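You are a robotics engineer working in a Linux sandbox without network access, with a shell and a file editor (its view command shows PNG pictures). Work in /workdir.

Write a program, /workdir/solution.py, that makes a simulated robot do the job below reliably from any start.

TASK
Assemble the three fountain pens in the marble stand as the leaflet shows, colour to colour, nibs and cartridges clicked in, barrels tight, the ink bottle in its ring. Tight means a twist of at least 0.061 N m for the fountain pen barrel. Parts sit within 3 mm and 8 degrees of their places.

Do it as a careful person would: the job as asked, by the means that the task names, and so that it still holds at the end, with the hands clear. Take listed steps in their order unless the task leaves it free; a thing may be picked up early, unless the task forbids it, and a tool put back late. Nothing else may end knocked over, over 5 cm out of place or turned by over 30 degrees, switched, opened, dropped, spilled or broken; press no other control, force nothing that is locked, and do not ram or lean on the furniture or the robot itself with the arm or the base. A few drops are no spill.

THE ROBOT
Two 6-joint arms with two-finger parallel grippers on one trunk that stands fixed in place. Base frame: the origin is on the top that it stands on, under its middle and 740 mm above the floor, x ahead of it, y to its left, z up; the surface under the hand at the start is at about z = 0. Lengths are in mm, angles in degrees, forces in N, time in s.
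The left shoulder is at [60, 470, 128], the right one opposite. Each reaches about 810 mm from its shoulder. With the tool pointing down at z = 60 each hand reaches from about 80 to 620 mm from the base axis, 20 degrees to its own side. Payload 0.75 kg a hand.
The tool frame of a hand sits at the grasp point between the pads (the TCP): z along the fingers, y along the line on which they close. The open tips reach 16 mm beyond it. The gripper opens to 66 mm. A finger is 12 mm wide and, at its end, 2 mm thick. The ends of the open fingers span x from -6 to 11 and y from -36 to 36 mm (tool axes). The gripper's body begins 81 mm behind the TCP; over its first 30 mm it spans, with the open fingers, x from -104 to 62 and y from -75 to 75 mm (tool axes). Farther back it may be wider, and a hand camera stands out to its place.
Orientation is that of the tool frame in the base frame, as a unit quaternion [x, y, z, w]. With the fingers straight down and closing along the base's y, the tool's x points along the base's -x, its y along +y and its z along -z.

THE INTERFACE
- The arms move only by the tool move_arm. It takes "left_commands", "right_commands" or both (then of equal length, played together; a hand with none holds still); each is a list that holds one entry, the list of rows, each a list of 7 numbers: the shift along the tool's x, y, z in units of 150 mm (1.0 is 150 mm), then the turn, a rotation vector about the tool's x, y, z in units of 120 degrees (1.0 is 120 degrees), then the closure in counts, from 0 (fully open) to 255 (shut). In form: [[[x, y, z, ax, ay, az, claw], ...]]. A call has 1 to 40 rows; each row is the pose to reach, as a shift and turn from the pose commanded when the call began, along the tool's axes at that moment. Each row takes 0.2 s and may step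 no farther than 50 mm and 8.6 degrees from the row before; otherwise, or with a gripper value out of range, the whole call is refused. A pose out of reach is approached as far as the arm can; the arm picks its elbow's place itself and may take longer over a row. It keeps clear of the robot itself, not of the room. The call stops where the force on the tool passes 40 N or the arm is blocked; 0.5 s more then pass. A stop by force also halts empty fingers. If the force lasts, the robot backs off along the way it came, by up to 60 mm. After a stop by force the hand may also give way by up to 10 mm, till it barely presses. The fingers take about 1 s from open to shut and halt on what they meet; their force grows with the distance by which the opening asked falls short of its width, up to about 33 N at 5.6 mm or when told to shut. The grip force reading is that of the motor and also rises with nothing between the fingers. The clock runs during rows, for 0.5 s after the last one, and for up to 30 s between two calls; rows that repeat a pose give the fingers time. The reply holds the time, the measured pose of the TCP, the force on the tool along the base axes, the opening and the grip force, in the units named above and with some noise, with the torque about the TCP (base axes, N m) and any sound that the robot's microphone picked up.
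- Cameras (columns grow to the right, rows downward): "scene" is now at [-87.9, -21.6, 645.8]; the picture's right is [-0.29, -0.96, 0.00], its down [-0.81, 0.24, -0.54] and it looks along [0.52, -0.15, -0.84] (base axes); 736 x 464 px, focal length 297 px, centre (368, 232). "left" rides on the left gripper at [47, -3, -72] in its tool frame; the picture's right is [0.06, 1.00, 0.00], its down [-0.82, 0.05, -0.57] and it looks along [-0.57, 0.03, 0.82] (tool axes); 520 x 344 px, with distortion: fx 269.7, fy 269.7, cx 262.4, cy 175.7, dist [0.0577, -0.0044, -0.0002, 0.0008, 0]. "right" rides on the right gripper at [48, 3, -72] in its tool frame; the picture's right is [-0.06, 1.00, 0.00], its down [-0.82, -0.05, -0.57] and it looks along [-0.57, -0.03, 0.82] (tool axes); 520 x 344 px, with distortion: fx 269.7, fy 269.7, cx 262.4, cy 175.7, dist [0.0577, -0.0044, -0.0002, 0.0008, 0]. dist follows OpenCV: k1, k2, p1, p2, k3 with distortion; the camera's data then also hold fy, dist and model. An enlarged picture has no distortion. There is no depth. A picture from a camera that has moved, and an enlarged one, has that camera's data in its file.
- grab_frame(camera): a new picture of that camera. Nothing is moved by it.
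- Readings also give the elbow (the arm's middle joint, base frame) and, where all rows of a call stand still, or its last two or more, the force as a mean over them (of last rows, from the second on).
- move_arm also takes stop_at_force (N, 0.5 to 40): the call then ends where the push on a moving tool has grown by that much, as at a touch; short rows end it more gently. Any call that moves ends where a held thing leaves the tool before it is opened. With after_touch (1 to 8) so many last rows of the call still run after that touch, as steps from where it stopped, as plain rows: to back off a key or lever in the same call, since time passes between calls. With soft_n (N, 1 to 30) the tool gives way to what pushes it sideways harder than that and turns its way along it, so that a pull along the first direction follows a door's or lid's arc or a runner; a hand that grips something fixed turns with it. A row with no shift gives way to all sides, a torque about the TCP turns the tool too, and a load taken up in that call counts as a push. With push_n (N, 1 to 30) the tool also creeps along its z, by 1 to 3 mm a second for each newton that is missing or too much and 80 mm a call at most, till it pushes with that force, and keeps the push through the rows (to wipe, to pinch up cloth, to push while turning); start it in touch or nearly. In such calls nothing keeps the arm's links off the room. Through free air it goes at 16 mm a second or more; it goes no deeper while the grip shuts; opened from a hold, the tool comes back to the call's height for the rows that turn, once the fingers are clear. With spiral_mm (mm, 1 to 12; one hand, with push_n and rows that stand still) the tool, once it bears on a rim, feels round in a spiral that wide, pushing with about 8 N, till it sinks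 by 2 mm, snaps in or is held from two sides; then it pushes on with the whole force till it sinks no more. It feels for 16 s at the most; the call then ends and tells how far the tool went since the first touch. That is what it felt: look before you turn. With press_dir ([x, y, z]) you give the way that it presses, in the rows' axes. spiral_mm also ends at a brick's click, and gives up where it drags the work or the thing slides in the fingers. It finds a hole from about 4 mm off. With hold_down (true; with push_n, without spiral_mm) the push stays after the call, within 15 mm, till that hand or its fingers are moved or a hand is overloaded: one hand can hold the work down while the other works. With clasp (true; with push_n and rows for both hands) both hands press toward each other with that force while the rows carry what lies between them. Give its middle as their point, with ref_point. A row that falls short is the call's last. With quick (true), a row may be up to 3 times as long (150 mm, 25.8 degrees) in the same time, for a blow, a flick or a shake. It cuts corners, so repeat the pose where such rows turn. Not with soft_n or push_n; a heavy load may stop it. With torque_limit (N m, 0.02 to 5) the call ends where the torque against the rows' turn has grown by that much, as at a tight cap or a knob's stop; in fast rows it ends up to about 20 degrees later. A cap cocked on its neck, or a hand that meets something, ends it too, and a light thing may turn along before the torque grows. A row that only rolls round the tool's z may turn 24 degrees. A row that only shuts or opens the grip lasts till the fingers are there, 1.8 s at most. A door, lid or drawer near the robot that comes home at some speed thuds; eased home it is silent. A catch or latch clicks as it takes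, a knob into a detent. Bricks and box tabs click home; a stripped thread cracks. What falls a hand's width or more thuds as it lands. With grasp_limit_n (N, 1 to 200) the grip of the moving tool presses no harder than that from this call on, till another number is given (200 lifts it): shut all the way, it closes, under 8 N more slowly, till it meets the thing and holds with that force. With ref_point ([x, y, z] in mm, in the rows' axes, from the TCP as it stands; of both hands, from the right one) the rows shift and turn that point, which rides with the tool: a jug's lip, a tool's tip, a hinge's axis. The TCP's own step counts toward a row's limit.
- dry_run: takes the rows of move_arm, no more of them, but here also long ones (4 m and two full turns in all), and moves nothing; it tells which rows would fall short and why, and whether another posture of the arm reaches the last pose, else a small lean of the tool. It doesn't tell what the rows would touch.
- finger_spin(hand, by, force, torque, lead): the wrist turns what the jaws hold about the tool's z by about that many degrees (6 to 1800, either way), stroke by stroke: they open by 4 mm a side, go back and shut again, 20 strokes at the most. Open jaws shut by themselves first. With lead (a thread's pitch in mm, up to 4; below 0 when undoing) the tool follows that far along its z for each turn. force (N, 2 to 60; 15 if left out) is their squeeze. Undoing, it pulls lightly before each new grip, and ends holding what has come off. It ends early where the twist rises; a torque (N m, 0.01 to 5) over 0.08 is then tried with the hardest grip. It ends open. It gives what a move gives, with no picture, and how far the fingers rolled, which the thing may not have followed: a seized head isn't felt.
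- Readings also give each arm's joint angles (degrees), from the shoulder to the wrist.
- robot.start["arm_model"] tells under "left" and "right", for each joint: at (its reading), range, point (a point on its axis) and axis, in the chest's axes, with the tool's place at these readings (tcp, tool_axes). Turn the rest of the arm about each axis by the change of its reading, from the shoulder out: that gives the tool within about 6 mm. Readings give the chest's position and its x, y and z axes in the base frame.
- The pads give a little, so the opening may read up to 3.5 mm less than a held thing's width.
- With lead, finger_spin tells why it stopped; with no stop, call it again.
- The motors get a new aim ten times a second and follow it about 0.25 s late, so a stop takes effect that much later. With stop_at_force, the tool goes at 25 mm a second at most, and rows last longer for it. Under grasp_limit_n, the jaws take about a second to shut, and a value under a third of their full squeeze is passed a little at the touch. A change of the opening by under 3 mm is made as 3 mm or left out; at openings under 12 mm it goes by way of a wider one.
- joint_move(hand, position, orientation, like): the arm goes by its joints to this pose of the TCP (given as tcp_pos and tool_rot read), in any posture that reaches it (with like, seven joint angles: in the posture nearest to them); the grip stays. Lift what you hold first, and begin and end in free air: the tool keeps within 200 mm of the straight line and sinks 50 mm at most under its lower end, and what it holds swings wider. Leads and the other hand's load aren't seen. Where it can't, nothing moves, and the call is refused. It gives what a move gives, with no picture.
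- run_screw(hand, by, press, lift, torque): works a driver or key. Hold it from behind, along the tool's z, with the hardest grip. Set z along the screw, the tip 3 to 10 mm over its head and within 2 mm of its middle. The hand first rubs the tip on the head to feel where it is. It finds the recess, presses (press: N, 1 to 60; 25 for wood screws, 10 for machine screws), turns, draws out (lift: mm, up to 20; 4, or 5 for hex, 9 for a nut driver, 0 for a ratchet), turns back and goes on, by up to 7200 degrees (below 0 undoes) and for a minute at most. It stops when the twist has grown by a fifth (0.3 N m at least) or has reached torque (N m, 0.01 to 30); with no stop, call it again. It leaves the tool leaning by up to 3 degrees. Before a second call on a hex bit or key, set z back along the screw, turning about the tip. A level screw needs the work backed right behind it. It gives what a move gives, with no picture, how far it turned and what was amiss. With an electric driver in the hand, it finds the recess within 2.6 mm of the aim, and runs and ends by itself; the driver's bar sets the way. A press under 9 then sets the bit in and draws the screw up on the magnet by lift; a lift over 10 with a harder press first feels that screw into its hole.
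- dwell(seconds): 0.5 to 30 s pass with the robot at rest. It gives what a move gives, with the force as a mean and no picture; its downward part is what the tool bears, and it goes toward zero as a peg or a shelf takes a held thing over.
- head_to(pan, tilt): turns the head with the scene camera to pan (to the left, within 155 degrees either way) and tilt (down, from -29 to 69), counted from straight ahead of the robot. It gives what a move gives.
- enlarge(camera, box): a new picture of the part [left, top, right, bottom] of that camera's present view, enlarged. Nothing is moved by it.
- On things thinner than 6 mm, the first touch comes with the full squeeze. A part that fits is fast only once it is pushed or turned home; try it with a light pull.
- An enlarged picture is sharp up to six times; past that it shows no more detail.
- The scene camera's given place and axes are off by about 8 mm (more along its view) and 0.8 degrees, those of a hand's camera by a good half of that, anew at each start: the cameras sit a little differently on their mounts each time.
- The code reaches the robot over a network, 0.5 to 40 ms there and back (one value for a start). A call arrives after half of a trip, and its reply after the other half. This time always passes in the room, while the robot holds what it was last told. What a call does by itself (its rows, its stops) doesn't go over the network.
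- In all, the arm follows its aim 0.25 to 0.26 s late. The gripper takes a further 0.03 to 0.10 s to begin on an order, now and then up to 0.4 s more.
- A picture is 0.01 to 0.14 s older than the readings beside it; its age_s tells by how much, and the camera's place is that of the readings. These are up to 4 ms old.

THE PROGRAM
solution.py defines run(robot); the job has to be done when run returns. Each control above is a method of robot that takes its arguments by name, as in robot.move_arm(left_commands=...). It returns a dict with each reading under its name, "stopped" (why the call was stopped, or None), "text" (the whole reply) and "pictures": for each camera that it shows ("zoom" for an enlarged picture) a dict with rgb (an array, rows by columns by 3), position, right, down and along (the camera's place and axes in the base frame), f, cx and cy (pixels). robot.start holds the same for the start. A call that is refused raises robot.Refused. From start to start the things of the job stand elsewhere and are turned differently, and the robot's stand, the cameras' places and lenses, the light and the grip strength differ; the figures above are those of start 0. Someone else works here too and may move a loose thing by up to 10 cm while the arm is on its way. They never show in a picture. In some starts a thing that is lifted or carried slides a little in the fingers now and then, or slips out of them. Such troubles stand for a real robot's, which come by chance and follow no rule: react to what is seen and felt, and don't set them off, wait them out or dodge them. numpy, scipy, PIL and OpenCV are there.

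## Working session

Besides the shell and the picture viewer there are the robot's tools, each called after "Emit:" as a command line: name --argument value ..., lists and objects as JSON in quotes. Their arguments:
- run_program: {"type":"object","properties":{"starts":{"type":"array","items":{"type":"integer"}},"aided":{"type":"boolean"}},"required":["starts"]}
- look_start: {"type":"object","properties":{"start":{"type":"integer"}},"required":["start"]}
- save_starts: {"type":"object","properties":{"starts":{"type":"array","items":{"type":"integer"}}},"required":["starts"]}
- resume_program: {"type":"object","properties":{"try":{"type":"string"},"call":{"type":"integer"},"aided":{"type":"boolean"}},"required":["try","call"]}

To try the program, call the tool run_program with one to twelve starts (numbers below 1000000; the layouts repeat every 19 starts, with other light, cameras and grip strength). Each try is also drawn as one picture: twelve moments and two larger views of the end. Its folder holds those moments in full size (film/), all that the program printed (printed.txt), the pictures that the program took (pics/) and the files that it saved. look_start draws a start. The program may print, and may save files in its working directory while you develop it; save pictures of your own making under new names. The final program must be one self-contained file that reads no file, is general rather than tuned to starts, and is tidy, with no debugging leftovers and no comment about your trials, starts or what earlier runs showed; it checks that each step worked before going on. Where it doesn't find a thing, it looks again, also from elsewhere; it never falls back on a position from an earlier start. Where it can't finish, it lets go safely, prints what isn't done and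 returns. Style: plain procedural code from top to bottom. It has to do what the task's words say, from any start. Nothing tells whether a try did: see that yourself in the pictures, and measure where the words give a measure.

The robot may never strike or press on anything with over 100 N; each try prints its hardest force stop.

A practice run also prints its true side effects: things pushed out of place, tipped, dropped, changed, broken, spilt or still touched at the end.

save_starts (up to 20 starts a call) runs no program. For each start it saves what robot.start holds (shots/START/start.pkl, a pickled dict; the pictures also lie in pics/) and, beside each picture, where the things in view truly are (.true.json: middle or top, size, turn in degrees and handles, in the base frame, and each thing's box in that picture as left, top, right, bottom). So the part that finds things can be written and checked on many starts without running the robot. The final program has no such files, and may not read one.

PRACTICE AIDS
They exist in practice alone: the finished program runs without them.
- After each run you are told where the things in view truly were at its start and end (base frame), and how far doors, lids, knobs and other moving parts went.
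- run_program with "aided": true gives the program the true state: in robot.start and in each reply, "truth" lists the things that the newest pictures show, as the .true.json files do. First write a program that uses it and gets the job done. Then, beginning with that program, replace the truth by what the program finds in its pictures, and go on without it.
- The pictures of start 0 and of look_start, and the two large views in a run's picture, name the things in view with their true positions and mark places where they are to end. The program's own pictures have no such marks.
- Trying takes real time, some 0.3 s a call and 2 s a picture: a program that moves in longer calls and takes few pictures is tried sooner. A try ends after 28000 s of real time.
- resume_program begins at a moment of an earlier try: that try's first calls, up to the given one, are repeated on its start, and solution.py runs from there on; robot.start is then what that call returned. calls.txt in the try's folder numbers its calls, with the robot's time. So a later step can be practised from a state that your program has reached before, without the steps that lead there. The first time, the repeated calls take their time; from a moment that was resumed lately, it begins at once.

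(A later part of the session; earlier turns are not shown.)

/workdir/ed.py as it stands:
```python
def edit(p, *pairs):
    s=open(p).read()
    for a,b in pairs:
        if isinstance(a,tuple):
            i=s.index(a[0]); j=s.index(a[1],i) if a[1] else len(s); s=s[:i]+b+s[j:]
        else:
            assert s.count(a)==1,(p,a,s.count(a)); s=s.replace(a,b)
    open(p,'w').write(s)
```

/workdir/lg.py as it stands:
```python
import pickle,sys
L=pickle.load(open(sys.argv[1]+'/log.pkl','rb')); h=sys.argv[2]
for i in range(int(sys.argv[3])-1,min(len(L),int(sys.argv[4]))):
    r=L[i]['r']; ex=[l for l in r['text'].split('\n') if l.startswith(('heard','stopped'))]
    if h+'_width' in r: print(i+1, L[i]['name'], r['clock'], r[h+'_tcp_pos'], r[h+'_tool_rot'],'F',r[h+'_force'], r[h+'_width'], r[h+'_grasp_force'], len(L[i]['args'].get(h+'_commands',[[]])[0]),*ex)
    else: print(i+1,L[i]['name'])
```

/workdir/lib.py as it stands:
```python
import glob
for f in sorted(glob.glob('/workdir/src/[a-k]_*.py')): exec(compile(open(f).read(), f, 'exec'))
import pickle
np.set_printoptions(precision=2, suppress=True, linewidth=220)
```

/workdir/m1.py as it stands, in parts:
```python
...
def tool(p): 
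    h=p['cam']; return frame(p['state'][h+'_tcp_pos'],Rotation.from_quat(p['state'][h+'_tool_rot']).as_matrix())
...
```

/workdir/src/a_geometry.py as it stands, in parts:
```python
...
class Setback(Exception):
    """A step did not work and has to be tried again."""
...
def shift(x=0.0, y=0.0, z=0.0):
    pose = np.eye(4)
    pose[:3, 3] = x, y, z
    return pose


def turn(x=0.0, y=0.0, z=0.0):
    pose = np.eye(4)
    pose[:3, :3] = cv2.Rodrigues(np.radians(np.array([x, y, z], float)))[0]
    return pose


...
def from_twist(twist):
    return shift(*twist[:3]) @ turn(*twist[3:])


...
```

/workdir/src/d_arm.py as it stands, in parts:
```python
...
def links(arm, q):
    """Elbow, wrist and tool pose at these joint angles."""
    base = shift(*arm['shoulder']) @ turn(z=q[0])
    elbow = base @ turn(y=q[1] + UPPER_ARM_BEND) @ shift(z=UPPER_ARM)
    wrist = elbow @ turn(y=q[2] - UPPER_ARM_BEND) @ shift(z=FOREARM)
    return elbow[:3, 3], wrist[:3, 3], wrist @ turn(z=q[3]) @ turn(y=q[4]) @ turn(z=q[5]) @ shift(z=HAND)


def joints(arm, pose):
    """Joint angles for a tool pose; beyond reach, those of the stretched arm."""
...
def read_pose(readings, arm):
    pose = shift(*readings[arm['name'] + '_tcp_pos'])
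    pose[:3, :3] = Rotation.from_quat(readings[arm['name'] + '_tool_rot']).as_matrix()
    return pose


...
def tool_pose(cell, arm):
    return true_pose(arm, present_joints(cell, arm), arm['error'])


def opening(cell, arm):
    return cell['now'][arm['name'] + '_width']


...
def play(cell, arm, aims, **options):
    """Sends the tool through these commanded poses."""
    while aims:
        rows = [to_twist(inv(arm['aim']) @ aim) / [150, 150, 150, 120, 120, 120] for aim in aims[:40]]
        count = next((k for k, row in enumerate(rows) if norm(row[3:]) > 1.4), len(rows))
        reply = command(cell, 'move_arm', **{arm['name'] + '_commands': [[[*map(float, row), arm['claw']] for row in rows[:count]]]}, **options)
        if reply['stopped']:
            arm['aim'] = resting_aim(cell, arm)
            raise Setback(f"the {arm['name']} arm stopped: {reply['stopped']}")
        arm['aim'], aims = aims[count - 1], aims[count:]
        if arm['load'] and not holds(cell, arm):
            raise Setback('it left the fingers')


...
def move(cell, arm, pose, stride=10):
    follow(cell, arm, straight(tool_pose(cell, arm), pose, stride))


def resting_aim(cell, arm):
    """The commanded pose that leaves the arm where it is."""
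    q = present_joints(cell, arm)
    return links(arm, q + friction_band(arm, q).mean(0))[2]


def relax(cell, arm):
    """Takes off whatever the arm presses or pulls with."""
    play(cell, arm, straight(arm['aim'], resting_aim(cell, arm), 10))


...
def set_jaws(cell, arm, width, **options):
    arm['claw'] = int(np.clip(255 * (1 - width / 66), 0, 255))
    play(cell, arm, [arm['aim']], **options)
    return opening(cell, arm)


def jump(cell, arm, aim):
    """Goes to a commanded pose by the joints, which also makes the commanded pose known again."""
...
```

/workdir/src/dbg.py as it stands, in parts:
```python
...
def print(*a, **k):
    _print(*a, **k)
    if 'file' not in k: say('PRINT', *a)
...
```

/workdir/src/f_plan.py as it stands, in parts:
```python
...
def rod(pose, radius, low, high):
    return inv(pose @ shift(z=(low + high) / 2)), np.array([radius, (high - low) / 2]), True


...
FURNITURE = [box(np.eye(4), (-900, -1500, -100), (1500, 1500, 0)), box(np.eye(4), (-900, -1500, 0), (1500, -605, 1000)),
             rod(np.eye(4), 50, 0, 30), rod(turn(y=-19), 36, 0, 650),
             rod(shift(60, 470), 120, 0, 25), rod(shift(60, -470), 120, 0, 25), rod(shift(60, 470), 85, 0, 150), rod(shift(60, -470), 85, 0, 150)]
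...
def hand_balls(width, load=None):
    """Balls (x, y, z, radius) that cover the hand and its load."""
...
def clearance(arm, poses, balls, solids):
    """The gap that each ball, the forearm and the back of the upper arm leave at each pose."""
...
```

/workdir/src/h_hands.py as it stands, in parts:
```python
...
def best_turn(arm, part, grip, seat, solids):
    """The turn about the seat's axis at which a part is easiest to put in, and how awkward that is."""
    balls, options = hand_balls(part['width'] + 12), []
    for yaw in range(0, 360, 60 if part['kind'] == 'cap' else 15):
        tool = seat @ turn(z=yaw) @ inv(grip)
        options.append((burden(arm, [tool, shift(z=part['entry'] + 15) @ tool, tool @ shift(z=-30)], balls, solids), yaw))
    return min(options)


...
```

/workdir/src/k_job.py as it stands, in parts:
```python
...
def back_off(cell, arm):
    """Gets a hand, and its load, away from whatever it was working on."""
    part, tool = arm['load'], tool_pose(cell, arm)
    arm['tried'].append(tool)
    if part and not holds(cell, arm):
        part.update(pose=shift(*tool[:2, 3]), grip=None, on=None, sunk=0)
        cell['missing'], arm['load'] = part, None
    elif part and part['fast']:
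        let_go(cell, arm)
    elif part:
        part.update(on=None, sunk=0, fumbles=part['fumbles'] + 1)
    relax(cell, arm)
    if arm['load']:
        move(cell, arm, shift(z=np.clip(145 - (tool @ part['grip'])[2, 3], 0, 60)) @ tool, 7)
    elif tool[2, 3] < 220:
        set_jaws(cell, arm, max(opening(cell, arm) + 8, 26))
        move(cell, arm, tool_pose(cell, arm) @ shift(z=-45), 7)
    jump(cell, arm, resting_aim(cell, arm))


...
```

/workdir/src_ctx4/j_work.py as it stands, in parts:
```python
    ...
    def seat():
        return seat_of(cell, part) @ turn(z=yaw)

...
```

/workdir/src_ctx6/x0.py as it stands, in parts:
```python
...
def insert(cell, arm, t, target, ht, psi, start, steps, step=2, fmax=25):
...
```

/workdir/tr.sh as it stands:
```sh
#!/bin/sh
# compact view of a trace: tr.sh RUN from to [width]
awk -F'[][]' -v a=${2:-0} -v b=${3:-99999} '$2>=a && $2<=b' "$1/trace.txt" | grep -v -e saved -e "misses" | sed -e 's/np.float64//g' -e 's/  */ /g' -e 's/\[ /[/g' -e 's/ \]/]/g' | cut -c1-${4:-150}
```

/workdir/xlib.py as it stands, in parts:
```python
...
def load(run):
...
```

```bash
cd /workdir; cat > d1.py <<'E'
from lib import *
import re,collections
D=pickle.load(open('runs/029_start0/dry.pkl','rb'))
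arms={n:{'name':n,'side':s,'shoulder':np.array([60.,470*s,128]),'error':np.zeros(9)} for n,s in (('left',1),('right',-1))}
rows=[]
for n,goal,g,text in D:
    if 'joint' in text and 'its end' in text: continue
    arm=arms[n]; e,w,_=links(arm,joints(arm,goal)); bad='body' in text
    short=float(re.search(r'short by ([\d.]+)',text).group(1)) if bad else 0
    seg=np.linspace(w,goal[:3,3],21); fore=np.linspace(e,w,31)
    k=np.hypot(*seg[:,:2].T).argmin(); j=np.hypot(*fore[:,:2].T).argmin()
    rows.append((bad,g,short,np.hypot(*seg[k,:2]),k,seg[k],np.hypot(*fore[j,:2]),fore[j],n))
for r in sorted(rows,key=lambda r:min(r[3],r[6]))[:75]: print(int(r[0]),'gap %.0f short %.0f hand %.0f k%d'%r[1:5],r[5].round(),'fore %.0f'%r[6],r[7].round(),r[8][0])
print()
for r in rows:
    if r[0] and min(r[3],r[6])>95: print(int(r[0]),'gap %.0f short %.0f hand %.0f k%d'%r[1:5],r[5].round(),'fore %.0f'%r[6],r[7].round(),r[8][0])
E
python3 d1.py
```

```text
0 gap 27 short 0 hand 19 k0 [  0.  19. 343.] fore 3 [  3.  -1. 344.] r
1 gap -1 short 46 hand 105 k2 [  2. 105. 229.] fore 4 [  1.  -4. 245.] r
0 gap 23 short 0 hand 52 k0 [ -5. -51. 405.] fore 4 [  1.  -4. 391.] l
1 gap 5 short 137 hand 18 k0 [  1. -17. 319.] fore 4 [  3.   2. 322.] l
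0 gap 29 short 0 hand 8 k0 [ -4.  -7. 365.] fore 4 [ -3.   3. 366.] l
0 gap 16 short 0 hand 11 k1 [  1.  11. 323.] fore 5 [ -5.   2. 331.] r
0 gap 17 short 0 hand 50 k0 [  3. -50. 268.] fore 8 [  8.  -2. 278.] l
1 gap -0 short 38 hand 29 k0 [  6.  28. 267.] fore 9 [  9.  -1. 275.] r
0 gap 22 short 0 hand 67 k0 [-20. -64. 358.] fore 10 [-10.   4. 347.] l
0 gap 20 short 0 hand 11 k0 [ -1.  11. 326.] fore 11 [ -1.  11. 326.] l
1 gap -2 short 190 hand 60 k0 [-21.  56. 271.] fore 12 [-12.  -2. 282.] r
0 gap 18 short 0 hand 26 k0 [  9.  24. 283.] fore 12 [ 11.   5. 288.] r
1 gap -3 short 24 hand 63 k3 [  1. -63. 251.] fore 13 [-12.   5. 280.] l
0 gap 6 short 0 hand 14 k2 [ -4.  14. 319.] fore 17 [-17.   2. 334.] r
1 gap -2 short 51 hand 14 k20 [11. 10. 59.] fore 177 [170.  52. 172.] l
0 gap 6 short 0 hand 55 k0 [  9.  55. 376.] fore 14 [ 13.   5. 368.] r
1 gap -3 short 28 hand 68 k0 [-25.  63. 278.] fore 15 [-14.  -6. 287.] r
1 gap 9 short 16 hand 109 k0 [  5. 109. 227.] fore 16 [ 16.  -1. 234.] r
0 gap 22 short 0 hand 16 k0 [ 16.  -2. 284.] fore 16 [ 16.  -2. 284.] r
1 gap 10 short 20 hand 72 k0 [ 10.  72. 214.] fore 17 [ 16.   5. 233.] r
0 gap 22 short 0 hand 101 k0 [  10. -101.  262.] fore 18 [ 18.  -1. 263.] l
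0 gap 17 short 0 hand 19 k0 [ -2. -19. 417.] fore 19 [ -2. -19. 417.] r
1 gap -1 short 75 hand 103 k16 [35. 96. 82.] fore 20 [ 19.   6. 245.] r
0 gap 24 short 0 hand 21 k19 [ 20.  -4. 267.] fore 114 [ 50. 103. 421.] l
0 gap 35 short 0 hand 73 k0 [ 16.  72. 287.] fore 22 [ 21.   2. 293.] r
0 gap -4 short 0 hand 98 k7 [ 42. -89. 179.] fore 22 [ 22.  -2. 250.] l
0 gap 15 short 0 hand 49 k1 [-26.  42. 369.] fore 24 [-24.  -0. 373.] r
0 gap 10 short 0 hand 25 k20 [ 16. -19. 257.] fore 92 [ 87.  29. 437.] l
1 gap 3 short 7 hand 26 k0 [ 15. -22. 229.] fore 26 [ 15. -22. 229.] r
0 gap 9 short 0 hand 50 k0 [ 23.  44. 189.] fore 27 [ 27.  -1. 210.] r
0 gap 54 short 0 hand 27 k0 [ 17.  21. 378.] fore 27 [ 17.  21. 378.] l
1 gap -4 short 58 hand 68 k0 [ 23.  64. 359.] fore 28 [ 27.   4. 352.] r
0 gap 4 short 0 hand 30 k0 [  1. -30. 274.] fore 30 [  1. -30. 274.] r
0 gap 48 short 0 hand 30 k0 [ 26. -15. 340.] fore 30 [ 26. -15. 340.] r
0 gap 3 short 0 hand 63 k0 [ 27. -57. 261.] fore 30 [ 30.   2. 274.] l
1 gap 11 short 13 hand 30 k19 [ 27.  15. 199.] fore 160 [ 115. -112.  309.] r
0 gap 41 short 0 hand 64 k0 [ 27.  58. 287.] fore 31 [ 31.  -1. 295.] r
0 gap 10 short 0 hand 31 k20 [ 12.  29. 193.] fore 203 [ 78. 188. 295.] l
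1 gap -1 short 9 hand 32 k20 [ 22.  24. 184.] fore 113 [  1. 113. 361.] l
0 gap 23 short 0 hand 33 k4 [ 17. -29. 348.] fore 43 [ -6. -42. 377.] r
0 gap 22 short 0 hand 34 k0 [ 30.  15. 348.] fore 34 [ 30.  15. 348.] l
0 gap 29 short 0 hand 63 k0 [ 31.  55. 392.] fore 34 [ 34.   6. 381.] r
0 gap 40 short 0 hand 37 k0 [ 36.   8. 281.] fore 37 [ 37.  -2. 284.] r
0 gap 41 short 0 hand 39 k0 [  1.  38. 370.] fore 39 [  1.  38. 370.] l
0 gap 42 short 0 hand 58 k0 [ 37.  44. 421.] fore 39 [ 39.   6. 409.] r
0 gap 2 short 0 hand 40 k0 [-13.  38. 282.] fore 40 [-13.  38. 282.] l
0 gap 2 short 0 hand 41 k20 [  6.  41. 215.] fore 156 [-35. 152. 375.] l
0 gap 37 short 0 hand 45 k0 [ 41.  19. 256.] fore 41 [ 41.   0. 263.] r
0 gap 43 short 0 hand 58 k0 [ 40.  42. 334.] fore 42 [ 42.   2. 336.] r
0 gap 0 short 0 hand 42 k20 [  9.  41. 234.] fore 153 [-59. 141. 393.] l
0 gap 13 short 0 hand 90 k2 [ 50. -75. 230.] fore 42 [ 42.  -4. 258.] l
0 gap 13 short 0 hand 88 k0 [ 39.  79. 268.] fore 42 [ 42.  -0. 277.] r
0 gap 10 short 0 hand 43 k2 [ 16. -40. 278.] fore 44 [  5. -44. 294.] r
0 gap 8 short 0 hand 43 k20 [ 14. -41. 209.] fore 154 [  15. -154.  373.] r
0 gap 17 short 0 hand 80 k0 [ 41. -68. 222.] fore 43 [ 43.  -1. 241.] l
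0 gap 25 short 0 hand 59 k0 [ 42.  42. 195.] fore 44 [ 43.   6. 211.] r
0 gap -3 short 0 hand 44 k5 [ 22.  37. 205.] fore 59 [-16.  57. 231.] l
0 gap 26 short 0 hand 77 k0 [ 42. -64. 326.] fore 44 [ 44.  -4. 326.] l
0 gap 20 short 0 hand 65 k0 [ 43. -49. 230.] fore 44 [ 44.  -1. 246.] l
0 gap 9 short 0 hand 44 k20 [ 36.  27. 213.] fore 122 [ 81.  92. 396.] l
0 gap 22 short 0 hand 51 k0 [ 44.  26. 215.] fore 45 [ 45.  -1. 227.] r
0 gap 56 short 0 hand 47 k0 [ 45.  13. 306.] fore 45 [ 45.   4. 308.] r
0 gap 38 short 0 hand 46 k20 [  5.  46. 258.] fore 180 [173.  49. 365.] l
0 gap 30 short 0 hand 46 k20 [ 45.  10. 141.] fore 157 [154. -32. 303.] r
0 gap 34 short 0 hand 48 k0 [ 46. -14. 232.] fore 47 [ 47.  -5. 236.] l
0 gap 15 short 0 hand 98 k0 [ 44.  87. 298.] fore 47 [ 47.  -3. 297.] r
0 gap 16 short 0 hand 47 k11 [ 44. -16. 312.] fore 92 [ 22. -89. 391.] r
0 gap 45 short 0 hand 75 k0 [ 47. -58. 230.] fore 49 [ 49.  -1. 247.] l
0 gap 29 short 0 hand 116 k0 [ 46. 106. 175.] fore 49 [ 49.  -1. 199.] r
1 gap -1 short 48 hand 49 k15 [ 34. -36. 207.] fore 94 [ 92.  20. 334.] l
0 gap -4 short 0 hand 49 k18 [ 37.  33. 245.] fore 149 [-61. 136. 355.] l
0 gap 3 short 0 hand 50 k1 [ 46.  19. 307.] fore 50 [ 44.  25. 315.] l
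0 gap 36 short 0 hand 50 k20 [ 50.   3. 253.] fore 86 [ 85.   8. 450.] l
0 gap 37 short 0 hand 50 k20 [ 29. -42. 173.] fore 137 [122. -63. 349.] r
1 gap 4 short 45 hand 51 k19 [ 32. -39. 134.] fore 170 [160.  57. 235.] l

1 gap -5 short 39 hand 111 k10 [105. -36.  94.] fore 140 [132.  45. 145.] l
1 gap 19 short 91 hand 110 k20 [  17. -108.   79.] fore 127 [127.  14. 246.] l
1 gap 35 short 125 hand 136 k15 [  38. -131.  107.] fore 104 [103.  10. 239.] l
1 gap 6 short 17 hand 101 k0 [ 99. -20. 223.] fore 97 [ 97.   7. 235.] l
```

```bash
cd /workdir; cat > d2.py <<'E'
from lib import *
import sys
arms={n:{'name':n,'side':s,'shoulder':np.array([60.,470*s,128]),'error':np.zeros(9)} for n,s in (('left',1),('right',-1))}
for d in sys.argv[1:]:
    L=pickle.load(open(d+'/log.pkl','rb'))
    for i,c in enumerate(L):
        if c['name']!='move_arm' or c['r']['stopped']: continue
        n='left' if 'left_commands' in c['args'] else 'right'; arm=arms[n]
        rows=np.array(c['args'][n+'_commands'][0]); aims=[c['aims'][n]@from_twist(r[:6]*[150,150,150,120,120,120]) for r in rows]
        P=read_pose(c['r'],arm); off=norm(P[:3,3]-aims[-1][:3,3])
        if off>22 or 'short' in c['r']['text']:
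            b=hand_balls(c['r'][n+'_width']); g=clearance(arm,aims,b,FURNITURE[2:4]); gp=clearance(arm,[P],b,FURNITURE[2:4])[0]
            print(d[5:],i+1,n,'off %.0f'%off,'min gap on path %.0f ball %d'%(g.min(),g.min(0).argmin()-len(b)),'end gap %.0f'%g[-1].min(),'read gap %.0f ball %d'%(gp.min(),gp.argmin()-len(b)),P[:3,3].round(),[l[:130] for l in c['r']['text'].split('\n') if 'short' in l])
E
python3 d2.py runs/028_start4* runs/027_start*
```

```text
028_start40 81 left off 23 min gap on path 176 ball -111 end gap 183 read gap 170 ball -111 [258.  -6.  66.] []
028_start40 82 left off 23 min gap on path 110 ball -135 end gap 110 read gap 104 ball -135 [172. -40. 156.] []
028_start40 121 left off 24 min gap on path 81 ball -313 end gap 90 read gap 71 ball -313 [225.   2.  28.] []
028_start40 159 left off 49 min gap on path -6 ball -304 end gap -6 read gap 7 ball -306 [ 71. 125. 111.] ["left hand out of reach, approached as far as the arm can: row 15 (row 15: the arm would meet the robot's body; short by 8.0 mm and"]
028_start40 162 left off 49 min gap on path -6 ball -304 end gap -6 read gap 7 ball -306 [ 72. 125. 110.] []
028_start40 163 left off 55 min gap on path -6 ball -304 end gap -6 read gap 5 ball -306 [ 73. 127.  99.] ["left hand out of reach, approached as far as the arm can: row 4 (row 4: the arm would meet the robot's body; short by 6.0 mm and 1"]
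028_start40 164 left off 55 min gap on path -2 ball -304 end gap -0 read gap 11 ball -306 [ 75. 132.  91.] []
028_start40 166 left off 55 min gap on path 2 ball -302 end gap 2 read gap 13 ball -306 [ 78. 134.  84.] []
028_start40 167 left off 55 min gap on path 2 ball -302 end gap 2 read gap 14 ball -306 [ 78. 135.  82.] []
028_start40 169 left off 44 min gap on path 4 ball -304 end gap 13 read gap 28 ball -308 [ 72. 139. 131.] []
028_start40 170 left off 45 min gap on path 13 ball -306 end gap 13 read gap 27 ball -308 [ 70. 138. 131.] []
028_start40 171 left off 45 min gap on path 22 ball -306 end gap 28 read gap 47 ball -311 [ 62. 140. 229.] []
028_start40 197 right off 2 min gap on path 8 ball -304 end gap 8 read gap 7 ball -304 [ 82. 142.  73.] ["right hand out of reach, approached as far as the arm can: row 22 (row 22: the arm would meet the robot's body; short by 7.0 mm an"]
028_start40 217 left off 14 min gap on path -3 ball -304 end gap -3 read gap 6 ball -306 [ 93. 131.  69.] ["left hand out of reach, approached as far as the arm can: row 28 (row 28: the arm would meet the robot's body; short by 15.0 mm an"]
028_start40 221 left off 27 min gap on path -10 ball -302 end gap -10 read gap 7 ball -306 [ 93. 131.  69.] ["left hand out of reach, approached as far as the arm can: row 1 (row 1: the arm would meet the robot's body; short by 14.0 mm and "]
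028_start40 222 left off 26 min gap on path -4 ball -302 end gap -1 read gap 13 ball -308 [102. 136.  56.] []
028_start40 224 left off 27 min gap on path 1 ball -302 end gap 1 read gap 16 ball -308 [106. 139.  49.] []
028_start40 225 left off 27 min gap on path 2 ball -302 end gap 2 read gap 17 ball -308 [107. 139.  46.] []
028_start40 227 left off 23 min gap on path 6 ball -304 end gap 16 read gap 29 ball -312 [127. 146.  59.] []
028_start40 228 left off 23 min gap on path 16 ball -308 end gap 16 read gap 28 ball -312 [126. 146.  59.] []
028_start40 229 left off 23 min gap on path 21 ball -312 end gap 21 read gap 43 ball -312 [137. 138. 119.] []
028_start40 237 right off 12 min gap on path 9 ball -304 end gap 9 read gap 5 ball -302 [ 83. 139.  65.] ["right hand out of reach, approached as far as the arm can: row 17 (row 17: the arm would meet the robot's body; short by 4.0 mm an"]
028_start40 251 right off 31 min gap on path 27 ball -302 end gap 30 read gap 22 ball -302 [ 97. 160.  32.] []
028_start40 290 right off 23 min gap on path 197 ball -113 end gap 205 read gap 193 ball -113 [303. -33.  64.] []
028_start40 422 left off 23 min gap on path 130 ball -151 end gap 140 read gap 138 ball -151 [168. -86. 187.] []
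028_start40 427 left off 22 min gap on path 141 ball -137 end gap 141 read gap 137 ball -137 [168. -86. 188.] []
028_start40 428 left off 22 min gap on path 141 ball -137 end gap 141 read gap 137 ball -137 [168. -85. 188.] []
028_start40 441 left off 24 min gap on path 138 ball -113 end gap 140 read gap 138 ball -113 [162. -55. 251.] []
028_start40 489 left off 22 min gap on path 113 ball -313 end gap 113 read gap 113 ball -313 [154. -90. 153.] []
028_start40 494 left off 23 min gap on path 110 ball -313 end gap 110 read gap 107 ball -313 [153. -90. 137.] []
028_start40 499 left off 23 min gap on path 107 ball -313 end gap 107 read gap 103 ball -313 [154. -90. 122.] []
028_start40 510 left off 27 min gap on path 101 ball -313 end gap 111 read gap 105 ball -313 [161. -82. 136.] []
028_start40 653 right off 22 min gap on path 164 ball -135 end gap 172 read gap 162 ball -135 [253.  -6.  30.] []
028_start42 187 left off 24 min gap on path 169 ball -135 end gap 169 read gap 165 ball -135 [263. -75. 100.] []
028_start42 188 left off 24 min gap on path 168 ball -135 end gap 168 read gap 164 ball -135 [262. -75.  99.] []
028_start42 199 left off 28 min gap on path 164 ball -135 end gap 166 read gap 160 ball -135 [257. -67. 108.] []
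028_start42 201 left off 25 min gap on path 166 ball -135 end gap 166 read gap 159 ball -135 [256. -67. 110.] []
028_start42 331 right off 24 min gap on path 95 ball -113 end gap 109 read gap 103 ball -113 [179.  38. 120.] []
028_start42 536 right off 28 min gap on path 154 ball -82 end gap 167 read gap 159 ball -106 [198. 100. 127.] []
028_start42 856 right off 27 min gap on path 137 ball -312 end gap 138 read gap 134 ball -313 [229.  71. 182.] []
028_start42 1013 left off 23 min gap on path 250 ball -313 end gap 354 read gap 349 ball -291 [438. 100. 235.] []
028_start42 1221 left off 25 min gap on path 199 ball -111 end gap 210 read gap 203 ball -111 [253. -22. 132.] []
028_start42 1223 left off 23 min gap on path 210 ball -111 end gap 210 read gap 204 ball -111 [253. -22. 134.] []
028_start42 1239 left off 23 min gap on path 174 ball -313 end gap 203 read gap 199 ball -149 [252. -59. 160.] []
028_start42 1250 left off 24 min gap on path 208 ball -135 end gap 208 read gap 201 ball -135 [262. -73. 134.] []
028_start42 1251 left off 23 min gap on path 208 ball -135 end gap 208 read gap 201 ball -135 [263. -72. 133.] []
028_start42 1267 left off 27 min gap on path 196 ball -149 end gap 207 read gap 199 ball -149 [259. -62. 134.] []
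027_start20 124 right off 25 min gap on path 205 ball -135 end gap 220 read gap 212 ball -135 [303.  -6. 108.] []
027_start20 126 right off 23 min gap on path 220 ball -135 end gap 220 read gap 213 ball -135 [304.  -5. 109.] []
027_start20 209 left off 22 min gap on path 233 ball -233 end gap 244 read gap 238 ball -233 [300.  43. 136.] []
027_start20 256 left off 23 min gap on path 215 ball -113 end gap 225 read gap 220 ball -113 [301.  -2. 136.] []
027_start20 258 left off 22 min gap on path 225 ball -113 end gap 225 read gap 220 ball -113 [301.  -3. 137.] []
027_start20 274 left off 23 min gap on path 241 ball -135 end gap 241 read gap 236 ball -135 [302. -55. 160.] []
027_start20 281 left off 24 min gap on path 242 ball -135 end gap 242 read gap 236 ball -135 [301. -58. 147.] []
027_start20 282 left off 23 min gap on path 240 ball -135 end gap 240 read gap 235 ball -135 [300. -58. 145.] []
027_start20 302 left off 27 min gap on path 225 ball -135 end gap 239 read gap 231 ball -149 [298. -47. 134.] []
027_start20 340 right off 26 min gap on path 199 ball 1 end gap 199 read gap 193 ball 1 [282.  43. 162.] []
027_start20 343 right off 25 min gap on path 199 ball 1 end gap 199 read gap 193 ball 1 [282.  43. 164.] []
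027_start20 439 right off 23 min gap on path 171 ball -134 end gap 217 read gap 213 ball -113 [284.  50. 209.] []
027_start20 443 right off 22 min gap on path 231 ball -113 end gap 231 read gap 226 ball -113 [301.  50. 203.] []
027_start20 445 right off 23 min gap on path 228 ball -113 end gap 228 read gap 224 ball -113 [301.  49. 195.] []
027_start20 462 right off 27 min gap on path 217 ball -113 end gap 222 read gap 217 ball -113 [297.  42. 189.] []
027_start20 584 right off 24 min gap on path 239 ball -111 end gap 240 read gap 235 ball -111 [292.  -1. 191.] []
027_start20 773 right off 28 min gap on path 293 ball -113 end gap 297 read gap 289 ball -113 [428.  -4.  64.] []
027_start21 81 left off 25 min gap on path 177 ball -111 end gap 184 read gap 170 ball -111 [259.  -6.  65.] []
027_start21 101 left off 23 min gap on path 73 ball -135 end gap 84 read gap 77 ball -135 [157. -40. 115.] []
027_start21 118 left off 28 min gap on path 176 ball -291 end gap 182 read gap 166 ball -291 [297. -41.  63.] []
027_start21 120 left off 23 min gap on path 126 ball -113 end gap 128 read gap 124 ball -151 [172. -88. 122.] []
027_start21 128 left off 23 min gap on path 111 ball -165 end gap 111 read gap 107 ball -165 [158. -88. 103.] []
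027_start21 229 left off 24 min gap on path 95 ball -149 end gap 106 read gap 100 ball -149 [156. -40. 137.] []
027_start21 274 left off 26 min gap on path 101 ball -313 end gap 110 read gap 105 ball -313 [160. -82. 139.] []
027_start21 490 right off 22 min gap on path 79 ball -313 end gap 79 read gap 74 ball -313 [159.  31. 160.] []
027_start22 120 right off 24 min gap on path 134 ball -115 end gap 138 read gap 128 ball -113 [200.  13.  63.] []
027_start22 140 right off 22 min gap on path 185 ball -291 end gap 195 read gap 190 ball -291 [301. -36. 110.] []
027_start22 148 right off 29 min gap on path 119 ball -112 end gap 119 read gap 115 ball -112 [178. 128. 141.] []
027_start22 159 right off 33 min gap on path 111 ball -112 end gap 124 read gap 117 ball -112 [187. 149. 126.] []
027_start22 255 left off 22 min gap on path 209 ball -134 end gap 209 read gap 205 ball -134 [315. -57. 130.] []
027_start22 300 left off 27 min gap on path 204 ball -135 end gap 207 read gap 202 ball -135 [296. -18. 132.] []
027_start22 406 right off 22 min gap on path 240 ball -277 end gap 250 read gap 244 ball -291 [303. -35. 167.] []
027_start22 749 right off 26 min gap on path 140 ball 2 end gap 143 read gap 137 ball 2 [280.  44.  99.] []
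027_start22 752 right off 23 min gap on path 143 ball 2 end gap 145 read gap 135 ball -135 [278.  19.  97.] []
027_start22 753 right off 22 min gap on path 145 ball -134 end gap 145 read gap 135 ball -135 [278.  18.  96.] []
027_start23 161 left off 28 min gap on path 161 ball -135 end gap 163 read gap 156 ball -135 [255. -65. 108.] []
027_start23 163 left off 25 min gap on path 163 ball -135 end gap 163 read gap 157 ball -135 [255. -65. 111.] []
027_start23 251 left off 24 min gap on path 195 ball -133 end gap 205 read gap 197 ball -135 [251. -21. 133.] []
027_start23 270 left off 23 min gap on path 180 ball -291 end gap 203 read gap 199 ball -149 [251. -62. 159.] []
027_start23 275 left off 23 min gap on path 212 ball -135 end gap 212 read gap 206 ball -135 [262. -72. 152.] []
027_start23 276 left off 23 min gap on path 211 ball -135 end gap 211 read gap 205 ball -135 [262. -71. 150.] []
027_start23 281 left off 23 min gap on path 205 ball -135 end gap 205 read gap 198 ball -135 [260. -72. 132.] []
027_start23 287 left off 27 min gap on path 198 ball -135 end gap 198 read gap 193 ball -135 [261. -72. 114.] []
027_start23 288 left off 25 min gap on path 199 ball -135 end gap 199 read gap 194 ball -135 [261. -72. 115.] []
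027_start23 289 left off 24 min gap on path 197 ball -135 end gap 197 read gap 192 ball -135 [261. -72. 111.] []
027_start23 297 left off 28 min gap on path 195 ball -135 end gap 206 read gap 197 ball -149 [259. -60. 132.] []
027_start23 463 right off 23 min gap on path 178 ball -119 end gap 179 read gap 173 ball -119 [224.  29. 190.] []
027_start24 81 right off 26 min gap on path 68 ball -163 end gap 70 read gap 63 ball -163 [129.  80.  62.] []
027_start24 101 right off 23 min gap on path 223 ball -113 end gap 243 read gap 232 ball -113 [324. -53. 108.] []
027_start24 122 left off 23 min gap on path 176 ball -313 end gap 176 read gap 170 ball -313 [278.  -6. 149.] []
027_start24 154 left off 23 min gap on path 198 ball -113 end gap 198 read gap 185 ball -113 [283. -32.  80.] []
027_start24 160 left off 25 min gap on path 195 ball -113 end gap 206 read gap 199 ball -113 [283. -31. 108.] []
027_start24 162 left off 24 min gap on path 206 ball -113 end gap 206 read gap 199 ball -113 [283. -31. 109.] []
027_start24 187 left off 25 min gap on path 258 ball -135 end gap 258 read gap 247 ball -135 [366. -89. 134.] []
027_start24 204 left off 24 min gap on path 241 ball -135 end gap 249 read gap 237 ball -135 [359. -72. 130.] []
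027_start24 207 left off 24 min gap on path 249 ball -135 end gap 249 read gap 237 ball -135 [359. -73. 131.] []
027_start24 231 left off 23 min gap on path 241 ball -135 end gap 241 read gap 235 ball -135 [325. -65. 147.] []
027_start24 232 left off 24 min gap on path 239 ball -135 end gap 239 read gap 233 ball -135 [325. -64. 142.] []
027_start24 236 left off 25 min gap on path 235 ball -135 end gap 235 read gap 230 ball -135 [326. -64. 130.] []
027_start24 251 left off 28 min gap on path 226 ball -135 end gap 233 read gap 227 ball -135 [321. -55. 134.] []
027_start24 254 left off 27 min gap on path 233 ball -135 end gap 233 read gap 227 ball -135 [321. -55. 134.] []
027_start24 281 left off 23 min gap on path 211 ball -313 end gap 211 read gap 206 ball -313 [279. -34. 133.] []
027_start24 297 left off 25 min gap on path 200 ball -313 end gap 212 read gap 204 ball -313 [282. -26. 132.] []
027_start25 43 left off 22 min gap on path 33 ball -115 end gap 36 read gap 31 ball -117 [ 97. -12.  67.] []
027_start25 63 left off 26 min gap on path 165 ball -113 end gap 176 read gap 169 ball -113 [248. -36. 113.] []
027_start25 65 left off 23 min gap on path 176 ball -113 end gap 176 read gap 170 ball -113 [248. -36. 116.] []
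027_start25 100 left off 25 min gap on path 206 ball -113 end gap 217 read gap 210 ball -113 [295. -12. 113.] []
027_start25 138 left off 26 min gap on path 240 ball -113 end gap 258 read gap 247 ball -113 [340.  11. 112.] []
027_start25 403 right off 25 min gap on path 269 ball -113 end gap 271 read gap 267 ball -113 [334.  -1. 164.] []
027_start25 405 right off 26 min gap on path 271 ball -113 end gap 271 read gap 267 ball -113 [334.  -1. 163.] []
027_start25 602 right off 23 min gap on path 203 ball -313 end gap 203 read gap 198 ball -313 [298. -22. 157.] []
027_start25 653 right off 24 min gap on path 255 ball -113 end gap 259 read gap 254 ball -113 [337.  -5. 190.] []
027_start25 655 right off 24 min gap on path 259 ball -113 end gap 259 read gap 254 ball -113 [337.  -5. 190.] []
027_start25 669 right off 22 min gap on path 270 ball -291 end gap 293 read gap 289 ball -193 [342.  -2. 155.] []
027_start25 737 right off 23 min gap on path 287 ball -137 end gap 299 read gap 293 ball -137 [340. -12. 192.] []
027_start25 756 left off 35 min gap on path 88 ball 1 end gap 91 read gap 84 ball 1 [ 214. -155.   68.] []
027_start26 81 left off 26 min gap on path 240 ball -113 end gap 246 read gap 233 ball -113 [339.  14.  64.] []
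027_start26 101 left off 22 min gap on path 192 ball -135 end gap 202 read gap 197 ball -135 [261.  28. 110.] []
027_start26 138 left off 25 min gap on path 181 ball -135 end gap 192 read gap 186 ball -135 [254. -21. 113.] []
027_start26 227 left off 22 min gap on path 201 ball -261 end gap 210 read gap 204 ball -275 [260.  30. 136.] []
027_start26 272 left off 23 min gap on path 184 ball -113 end gap 195 read gap 190 ball -113 [254. -17. 139.] []
027_start26 311 right off 23 min gap on path 197 ball -113 end gap 197 read gap 192 ball -113 [271.  78. 164.] []
027_start26 314 right off 23 min gap on path 195 ball -113 end gap 195 read gap 191 ball -113 [272.  77. 159.] []
027_start26 315 right off 24 min gap on path 194 ball -113 end gap 194 read gap 189 ball -113 [271.  78. 156.] []
027_start26 316 right off 24 min gap on path 193 ball -113 end gap 193 read gap 188 ball -113 [271.  78. 154.] []
027_start26 317 right off 23 min gap on path 193 ball -113 end gap 193 read gap 188 ball -113 [271.  77. 151.] []
027_start26 327 right off 28 min gap on path 189 ball -113 end gap 195 read gap 189 ball -113 [267.  68. 165.] []
027_start26 329 right off 24 min gap on path 195 ball -113 end gap 195 read gap 190 ball -113 [268.  68. 169.] []
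027_start26 413 right off 22 min gap on path 171 ball -112 end gap 171 read gap 166 ball -112 [242.  76. 213.] []
027_start26 420 right off 22 min gap on path 184 ball -112 end gap 184 read gap 180 ball -112 [267.  77. 194.] []
027_start26 433 right off 23 min gap on path 176 ball -112 end gap 179 read gap 173 ball -112 [268.  76. 173.] []
027_start26 439 right off 22 min gap on path 178 ball -112 end gap 178 read gap 174 ball -112 [268.  76. 168.] []
027_start26 533 right off 22 min gap on path 201 ball -113 end gap 218 read gap 214 ball -115 [253.  36. 245.] []
027_start26 579 right off 24 min gap on path 197 ball -112 end gap 198 read gap 192 ball -113 [254.  21. 191.] []
027_start27 43 left off 27 min gap on path 90 ball -134 end gap 92 read gap 86 ball -135 [ 163. -108.   61.] []
027_start27 161 right off 23 min gap on path 70 ball -313 end gap 79 read gap 73 ball -313 [173.  30. 109.] []
027_start27 339 right off 26 min gap on path 214 ball -117 end gap 216 read gap 211 ball -115 [269.  33. 162.] []
027_start27 341 right off 24 min gap on path 216 ball -115 end gap 216 read gap 212 ball -115 [270.  33. 165.] []
027_start27 431 right off 23 min gap on path 219 ball -113 end gap 220 read gap 215 ball -113 [280.  40. 201.] []
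027_start27 449 right off 26 min gap on path 207 ball -113 end gap 214 read gap 209 ball -113 [277.  31. 192.] []
027_start27 568 right off 24 min gap on path 173 ball -117 end gap 173 read gap 169 ball -117 [218.  32. 190.] []
027_start27 761 left off 37 min gap on path 243 ball -135 end gap 248 read gap 236 ball -135 [387. -96.  58.] []
027_start28 64 left off 27 min gap on path 293 ball -163 end gap 310 read gap 297 ball -177 [386.   3. 109.] []
027_start28 102 right off 23 min gap on path 287 ball -113 end gap 293 read gap 282 ball -113 [394. -93.  65.] []
027_start28 122 right off 25 min gap on path 230 ball -135 end gap 250 read gap 238 ball -135 [334.   1. 112.] []
027_start28 141 left off 24 min gap on path 280 ball -113 end gap 285 read gap 276 ball -113 [372.  77.  63.] []
027_start28 162 left off 24 min gap on path 162 ball -313 end gap 173 read gap 167 ball -313 [282.  -6. 112.] []
027_start28 164 left off 23 min gap on path 173 ball -313 end gap 173 read gap 166 ball -313 [281.  -5. 112.] []
027_start28 180 left off 23 min gap on path 174 ball -135 end gap 305 read gap 300 ball -135 [390.  -0. 163.] []
027_start28 183 left off 23 min gap on path 303 ball -135 end gap 303 read gap 296 ball -135 [390.  -2. 158.] []
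027_start28 207 left off 26 min gap on path 276 ball -135 end gap 293 read gap 279 ball -135 [383.   7. 136.] []
027_start28 210 left off 26 min gap on path 293 ball -135 end gap 293 read gap 279 ball -135 [382.   7. 136.] []
027_start28 254 left off 25 min gap on path 266 ball -313 end gap 276 read gap 268 ball -313 [337.   7. 136.] []
027_start28 257 left off 24 min gap on path 276 ball -313 end gap 276 read gap 268 ball -313 [337.   6. 136.] []
027_start28 324 right off 24 min gap on path 292 ball 3 end gap 292 read gap 289 ball 3 [384.   4. 156.] []
027_start28 336 right off 27 min gap on path 293 ball 3 end gap 295 read gap 291 ball 3 [375.  -1. 167.] []
027_start28 338 right off 26 min gap on path 295 ball 3 end gap 295 read gap 291 ball 3 [375.   0. 168.] []
027_start28 432 right off 22 min gap on path 308 ball -113 end gap 308 read gap 304 ball -113 [386.   2. 194.] []
027_start28 433 right off 22 min gap on path 306 ball -113 end gap 306 read gap 303 ball -113 [386.   1. 192.] []
027_start28 437 right off 23 min gap on path 304 ball -113 end gap 304 read gap 298 ball -113 [386.   2. 176.] []
027_start28 438 right off 23 min gap on path 304 ball -113 end gap 304 read gap 298 ball -113 [386.   2. 176.] []
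027_start28 439 right off 23 min gap on path 302 ball -113 end gap 302 read gap 296 ball -113 [385.   0. 173.] []
027_start28 448 right off 27 min gap on path 298 ball -113 end gap 305 read gap 299 ball -113 [381.  -7. 192.] []
027_start28 450 right off 25 min gap on path 305 ball -113 end gap 305 read gap 300 ball -113 [381.  -7. 194.] []
027_start28 457 right off 23 min gap on path 322 ball -291 end gap 322 read gap 319 ball -291 [388.  -5. 171.] []
027_start28 462 right off 23 min gap on path 317 ball -291 end gap 317 read gap 314 ball -291 [387.  -1. 156.] []
027_start28 463 right off 23 min gap on path 317 ball -291 end gap 317 read gap 313 ball -291 [386.  -1. 156.] []
027_start28 464 right off 22 min gap on path 309 ball -113 end gap 309 read gap 300 ball -113 [385.  -1. 159.] []
027_start28 478 right off 22 min gap on path 309 ball -113 end gap 309 read gap 299 ball -113 [384.  -1. 158.] []
027_start28 492 right off 23 min gap on path 309 ball -113 end gap 309 read gap 299 ball -113 [385.  -2. 157.] []
027_start28 499 right off 23 min gap on path 308 ball -113 end gap 308 read gap 299 ball -113 [386.  -0. 157.] []
027_start28 506 right off 22 min gap on path 308 ball -113 end gap 308 read gap 299 ball -113 [385.  -0. 157.] []
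027_start28 525 right off 23 min gap on path 317 ball -291 end gap 317 read gap 313 ball -291 [387.  -0. 154.] []
027_start28 526 right off 23 min gap on path 317 ball -291 end gap 317 read gap 313 ball -291 [387.   0. 154.] []
027_start28 527 right off 23 min gap on path 308 ball -113 end gap 308 read gap 298 ball -113 [385.   0. 156.] []
027_start28 532 right off 23 min gap on path 293 ball -112 end gap 295 read gap 291 ball -113 [372.  -1. 202.] []
027_start28 550 right off 22 min gap on path 264 ball 3 end gap 266 read gap 261 ball 2 [322.  16. 214.] []
027_start28 573 right off 24 min gap on path 254 ball -112 end gap 256 read gap 248 ball -112 [320.   2. 195.] []
027_start29 71 left off 23 min gap on path 79 ball -291 end gap 79 read gap 73 ball -291 [170. -82.  96.] []
027_start29 76 left off 23 min gap on path 71 ball -291 end gap 71 read gap 64 ball -291 [170. -82.  63.] []
027_start29 81 left off 27 min gap on path 70 ball -291 end gap 72 read gap 66 ball -291 [172. -83.  65.] []
027_start29 101 left off 23 min gap on path 160 ball -291 end gap 170 read gap 164 ball -291 [276.  -0. 112.] []
027_start29 160 right off 25 min gap on path 242 ball -135 end gap 262 read gap 250 ball -135 [339.  -5. 110.] []
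027_start29 207 left off 23 min gap on path 150 ball -113 end gap 160 read gap 154 ball -113 [226.   2. 135.] []
027_start29 253 left off 24 min gap on path 200 ball -113 end gap 210 read gap 204 ball -113 [278.   0. 135.] []
027_start29 256 left off 23 min gap on path 210 ball -113 end gap 210 read gap 204 ball -113 [279.   0. 136.] []
027_start29 338 right off 22 min gap on path 161 ball -113 end gap 172 read gap 166 ball -113 [232.   3. 161.] []
027_start29 406 right off 25 min gap on path 266 ball -111 end gap 270 read gap 266 ball -111 [327.  -3. 161.] []
027_start29 408 right off 25 min gap on path 270 ball 2 end gap 270 read gap 266 ball -111 [326.  -3. 162.] []
027_start29 501 right off 24 min gap on path 141 ball -313 end gap 141 read gap 136 ball -313 [233.   1. 152.] []
027_start29 580 right off 24 min gap on path 189 ball -313 end gap 189 read gap 183 ball -313 [283.  -0. 155.] []
027_start29 612 right off 22 min gap on path 216 ball -113 end gap 230 read gap 222 ball -113 [283.   0. 154.] []
027_start29 634 right off 23 min gap on path 186 ball -313 end gap 210 read gap 205 ball -307 [285.  -1. 153.] []
027_start29 635 right off 23 min gap on path 209 ball -297 end gap 209 read gap 206 ball -299 [286.  -1. 153.] []
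027_start29 636 right off 23 min gap on path 209 ball -297 end gap 209 read gap 206 ball -299 [285.  -2. 154.] []
027_start29 680 right off 26 min gap on path 252 ball -113 end gap 253 read gap 248 ball -113 [329.  -6. 188.] []
027_start29 682 right off 25 min gap on path 253 ball -113 end gap 253 read gap 248 ball -113 [329.  -6. 189.] []
027_start29 757 right off 23 min gap on path 245 ball -113 end gap 251 read gap 245 ball -113 [325. -15. 192.] []
027_start29 759 right off 23 min gap on path 251 ball -113 end gap 251 read gap 245 ball -113 [324. -15. 192.] []
027_start30 64 right off 23 min gap on path 261 ball -179 end gap 282 read gap 269 ball -193 [336. -40. 114.] []
027_start30 102 left off 22 min gap on path 35 ball -113 end gap 210 read gap 204 ball -193 [262. -35. 119.] []
027_start30 121 left off 27 min gap on path 214 ball -207 end gap 226 read gap 218 ball -179 [280. -35. 109.] []
027_start30 168 right off 24 min gap on path 161 ball -113 end gap 167 read gap 161 ball -113 [243.  78. 118.] []
027_start30 178 right off 30 min gap on path 159 ball -113 end gap 177 read gap 169 ball -113 [246.  88. 128.] []
027_start30 206 right off 24 min gap on path 250 ball -291 end gap 266 read gap 261 ball -291 [340. -50. 136.] []
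027_start30 246 left off 22 min gap on path 227 ball -193 end gap 227 read gap 221 ball -193 [279. -37. 119.] []
027_start30 462 right off 22 min gap on path 237 ball -313 end gap 246 read gap 243 ball -313 [331. -49. 196.] []
027_start31 43 left off 25 min gap on path 304 ball -135 end gap 307 read gap 300 ball -149 [417.  47.  64.] []
027_start31 63 left off 24 min gap on path 128 ball -135 end gap 135 read gap 129 ball -135 [ 205. -109.  106.] []
027_start31 65 left off 24 min gap on path 135 ball -135 end gap 135 read gap 128 ball -135 [ 204. -107.  105.] []
027_start31 101 left off 26 min gap on path 165 ball -135 end gap 183 read gap 168 ball -135 [ 257. -110.  103.] []
027_start31 139 right off 24 min gap on path 193 ball -113 end gap 200 read gap 186 ball -113 [312. -28.  62.] []
027_start31 176 right off 26 min gap on path 158 ball -111 end gap 174 read gap 168 ball 1 [238.  64. 128.] []
027_start31 222 right off 29 min gap on path 148 ball -113 end gap 166 read gap 158 ball -112 [239. 153. 128.] []
027_start31 751 right off 31 min gap on path 189 ball -112 end gap 195 read gap 180 ball -112 [338.  77.  64.] []
```

```bash
cd /workdir; ./tr.sh runs/028_start40 505 560 170; python3 lg.py runs/028_start40 right 527 534 | cut -c1-150
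```

```text
[506] creep left 4.1: -1.1,0.1,-0 -0.2,0.0,-0 -0.1,0.6,-1 -0.0,-0.7,0 0.1,0.8,-0 0.7,0.2,2 1.3,-0.1,1 -0.4,-0.7,-2 -1.5,-1.0,0 -0.1,0.8,-2 0.8,0.1,3 0.6,-0.3,0 -0.1,0.3,-
[506] lower [0.3 -2.4 1.1 -0.8 -0.2 0.1] F [3. -12.7 12.3] w 14.0 g 33
[507] heard: snap
[507] push 8 N [2.2 2.1 0.2 0.2 -1.2 -0.4] F [0.7 -4.2 10.4] w 14.3 g 33
[512] look #51 yellow nib m0.86 L147 moved [0.2 -1.2 0.4] lean [0.2 0.4] yaw -0.1 est-true [-3.6 7.2 0.2] tilt 0
[512] === red cartridge t=962 real 546
[512] plan_grasp right around 30 tilt 15 cost 4.5
[519] look #52 red cartridge m0.99 L32 moved [-0.7 -1.7 0.3] lean [-0.1 0.] yaw -0.1 est-true [-4.9 6.2 0.3] tilt 0
[519] plan_grasp right around 30 tilt 15 cost 3.9
[523] look #53 red cartridge m0.89 L52 moved [-0.2 0.2 0.4] lean [0.3 0.3] yaw -0.0 est-true [-5.2 6.3 0.7] tilt 0
[529] creep left -0.3: -1.4,-1.0,-0 -0.1,-0.9,0 -0.8,0.1,-1 0.1,-0.4,0 0.9,0.4,0
[531] side_view off [0. 0. 4.] worth 211
[531] PRINT red cartridge: the right arm has no clear way
[537] side_view off [18.4 -18.4 4.] worth 257
[540] look #54 red cap m0.84 L231 moved [2. 1.3 0.9] lean [0.2 0.2] yaw -0.4 est-true [-2.1 7.6 0.9] tilt 0
[541] load #55 m0.97 tip moved [-0.4 -0.1 -0.7] turn [0.1 -0.2 0.] est-true [-2.1 7.5 0.5] tilt 0
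[551] creep left 4.6: -0.6,0.4,-2 -0.5,-1.0,1 -0.6,0.0,2 0.7,-0.2,-1 0.9,0.2,-2 -0.7,-1.6,-1 0.1,-2.0,-1 -0.4,-2.2,-4 0.1,-0.4,-5
[551] lower [0.1 -0.4 1.6 -1.1 0.3 0.1] F [-0.4 -1.6 7.5] w 5.9 g 33
[552] heard: snap
[552] push 8 N [2.2 2.2 -0.6 0.4 -1.3 -0.5] F [0.1 -6. 8.] w 5.9 g 33
[556] look #56 red cartridge m0.99 L48 moved [1.8 3.5 0.5] lean [1.2 1.1] yaw -0.1 est-true [-2.5 7.6 1.2] tilt 1
[556] === yellow cartridge t=1047 real 586
[556] plan_grasp right around 315 tilt -15 cost 1.8
527 move_arm 998.9 [176.7, -336.7, 65.2] [-0.238, 0.964, -0.019, -0.121] F [3.3, 3.0, 3.0] 25.5 0.1 3
528 move_arm 1000.2 [175.1, -336.6, 61.3] [-0.238, 0.964, -0.02, -0.12] F [1.9, 0.4, 5.3] 25.5 0.0 4
529 move_arm 1001.3 [173.7, -337.8, 58.5] [-0.238, 0.963, -0.02, -0.121] F [2.0, 1.3, 3.8] 25.5 0.2 3
530 move_arm 1002.5 [173.2, -338.1, 57.9] [-0.24, 0.963, -0.019, -0.122] F [1.6, 2.8, 3.7] 5.9 33.0 1
531 move_arm 1004.4 [172.8, -338.2, 83.2] [-0.24, 0.963, -0.018, -0.121] F [0.5, 0.2, -6.4] 5.9 33.5 7
532 dwell 1008.9 [173.3, -337.7, 83.9] [-0.24, 0.963, -0.017, -0.12] F [0.8, 0.7, -5.4] 5.9 32.8 0
533 move_arm 1009.6 [173.4, -337.6, 84.0] [-0.24, 0.963, -0.017, -0.12] F [-0.1, -0.1, -4.4] 5.9 32.7 0
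534 joint_move 1010.3 [173.5, -337.6, 84.1] [-0.24, 0.963, -0.017, -0.12] F [0.6, 0.2, -4.3] 5.9 32.8 0
```

```bash
cd /workdir; cat > tmp/e.py <<'E'
import sys; sys.path.insert(0,'/workdir')
from ed import edit
edit('src/f_plan.py',("rod(turn(y=-19), 36, 0, 650)","rod(turn(y=-19), 52, 0, 650)"))
edit('src/d_arm.py',("""        if reply['stopped']:
            arm['aim'] = resting_aim(cell, arm)
            raise Setback(f"the {arm['name']} arm stopped: {reply['stopped']}")
""","""        if reply['stopped'] or 'out of reach' in reply['text']:
            arm['aim'] = resting_aim(cell, arm)
            raise Setback(f"the {arm['name']} arm stopped: {reply['stopped'] or 'out of reach'}")
"""))
edit('src/h_hands.py',('''    """The turn about the seat's axis at which a part is easiest to put in, and how awkward that is."""
''','''    """How awkward it is to put a part in at the best turn about the seat's axis, and that turn. The camera has to see the seat."""
    if (seat @ inv(grip) @ arm['mount'])[2, 2] > (0.25 if part['kind'] in ('cap', 'bottle') else 0.05):
        return np.inf, 0
'''))
E
python3 tmp/e.py; grep -c "out of reach" runs/027_start*/calls.txt | head -3; python3 - <<'E'
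import pickle,glob
n=0
for f in glob.glob('/workdir/runs/02[57]_*/log.pkl'):
    for i,c in enumerate(pickle.load(open(f,'rb'))):
        if 'out of reach' in c['r']['text']: n+=1; print(f[-20:],i,[l[:160] for l in c['r']['text'].split('\n') if 'out of reach' in l]) if n<6 else 0
print(n)
E
./build.sh dbg.py; cat conf.txt
```

```text
runs/027_start20/calls.txt:0
runs/027_start21/calls.txt:0
runs/027_start22/calls.txt:0
0
{}
```

```bash
cd /workdir; cat > tmp/e.py <<'E'
import sys; sys.path.insert(0,'/workdir')
from ed import edit
edit('src/k_job.py',(("    relax(cell, arm)\n    if arm['load']:","    jump(cell, arm, resting_aim"),"""    with suppress(Setback):
        relax(cell, arm)
        if arm['load']:
            move(cell, arm, shift(z=np.clip(145 - (tool @ part['grip'])[2, 3], 0, 60)) @ tool, 7)
        elif tool[2, 3] < 220:
            set_jaws(cell, arm, max(opening(cell, arm) + 8, 26))
            move(cell, arm, tool_pose(cell, arm) @ shift(z=-45), 7)
"""))
E
python3 tmp/e.py; ./build.sh dbg.py; echo "{'stop': True}" > conf.txt
```

```text
(no output)
```

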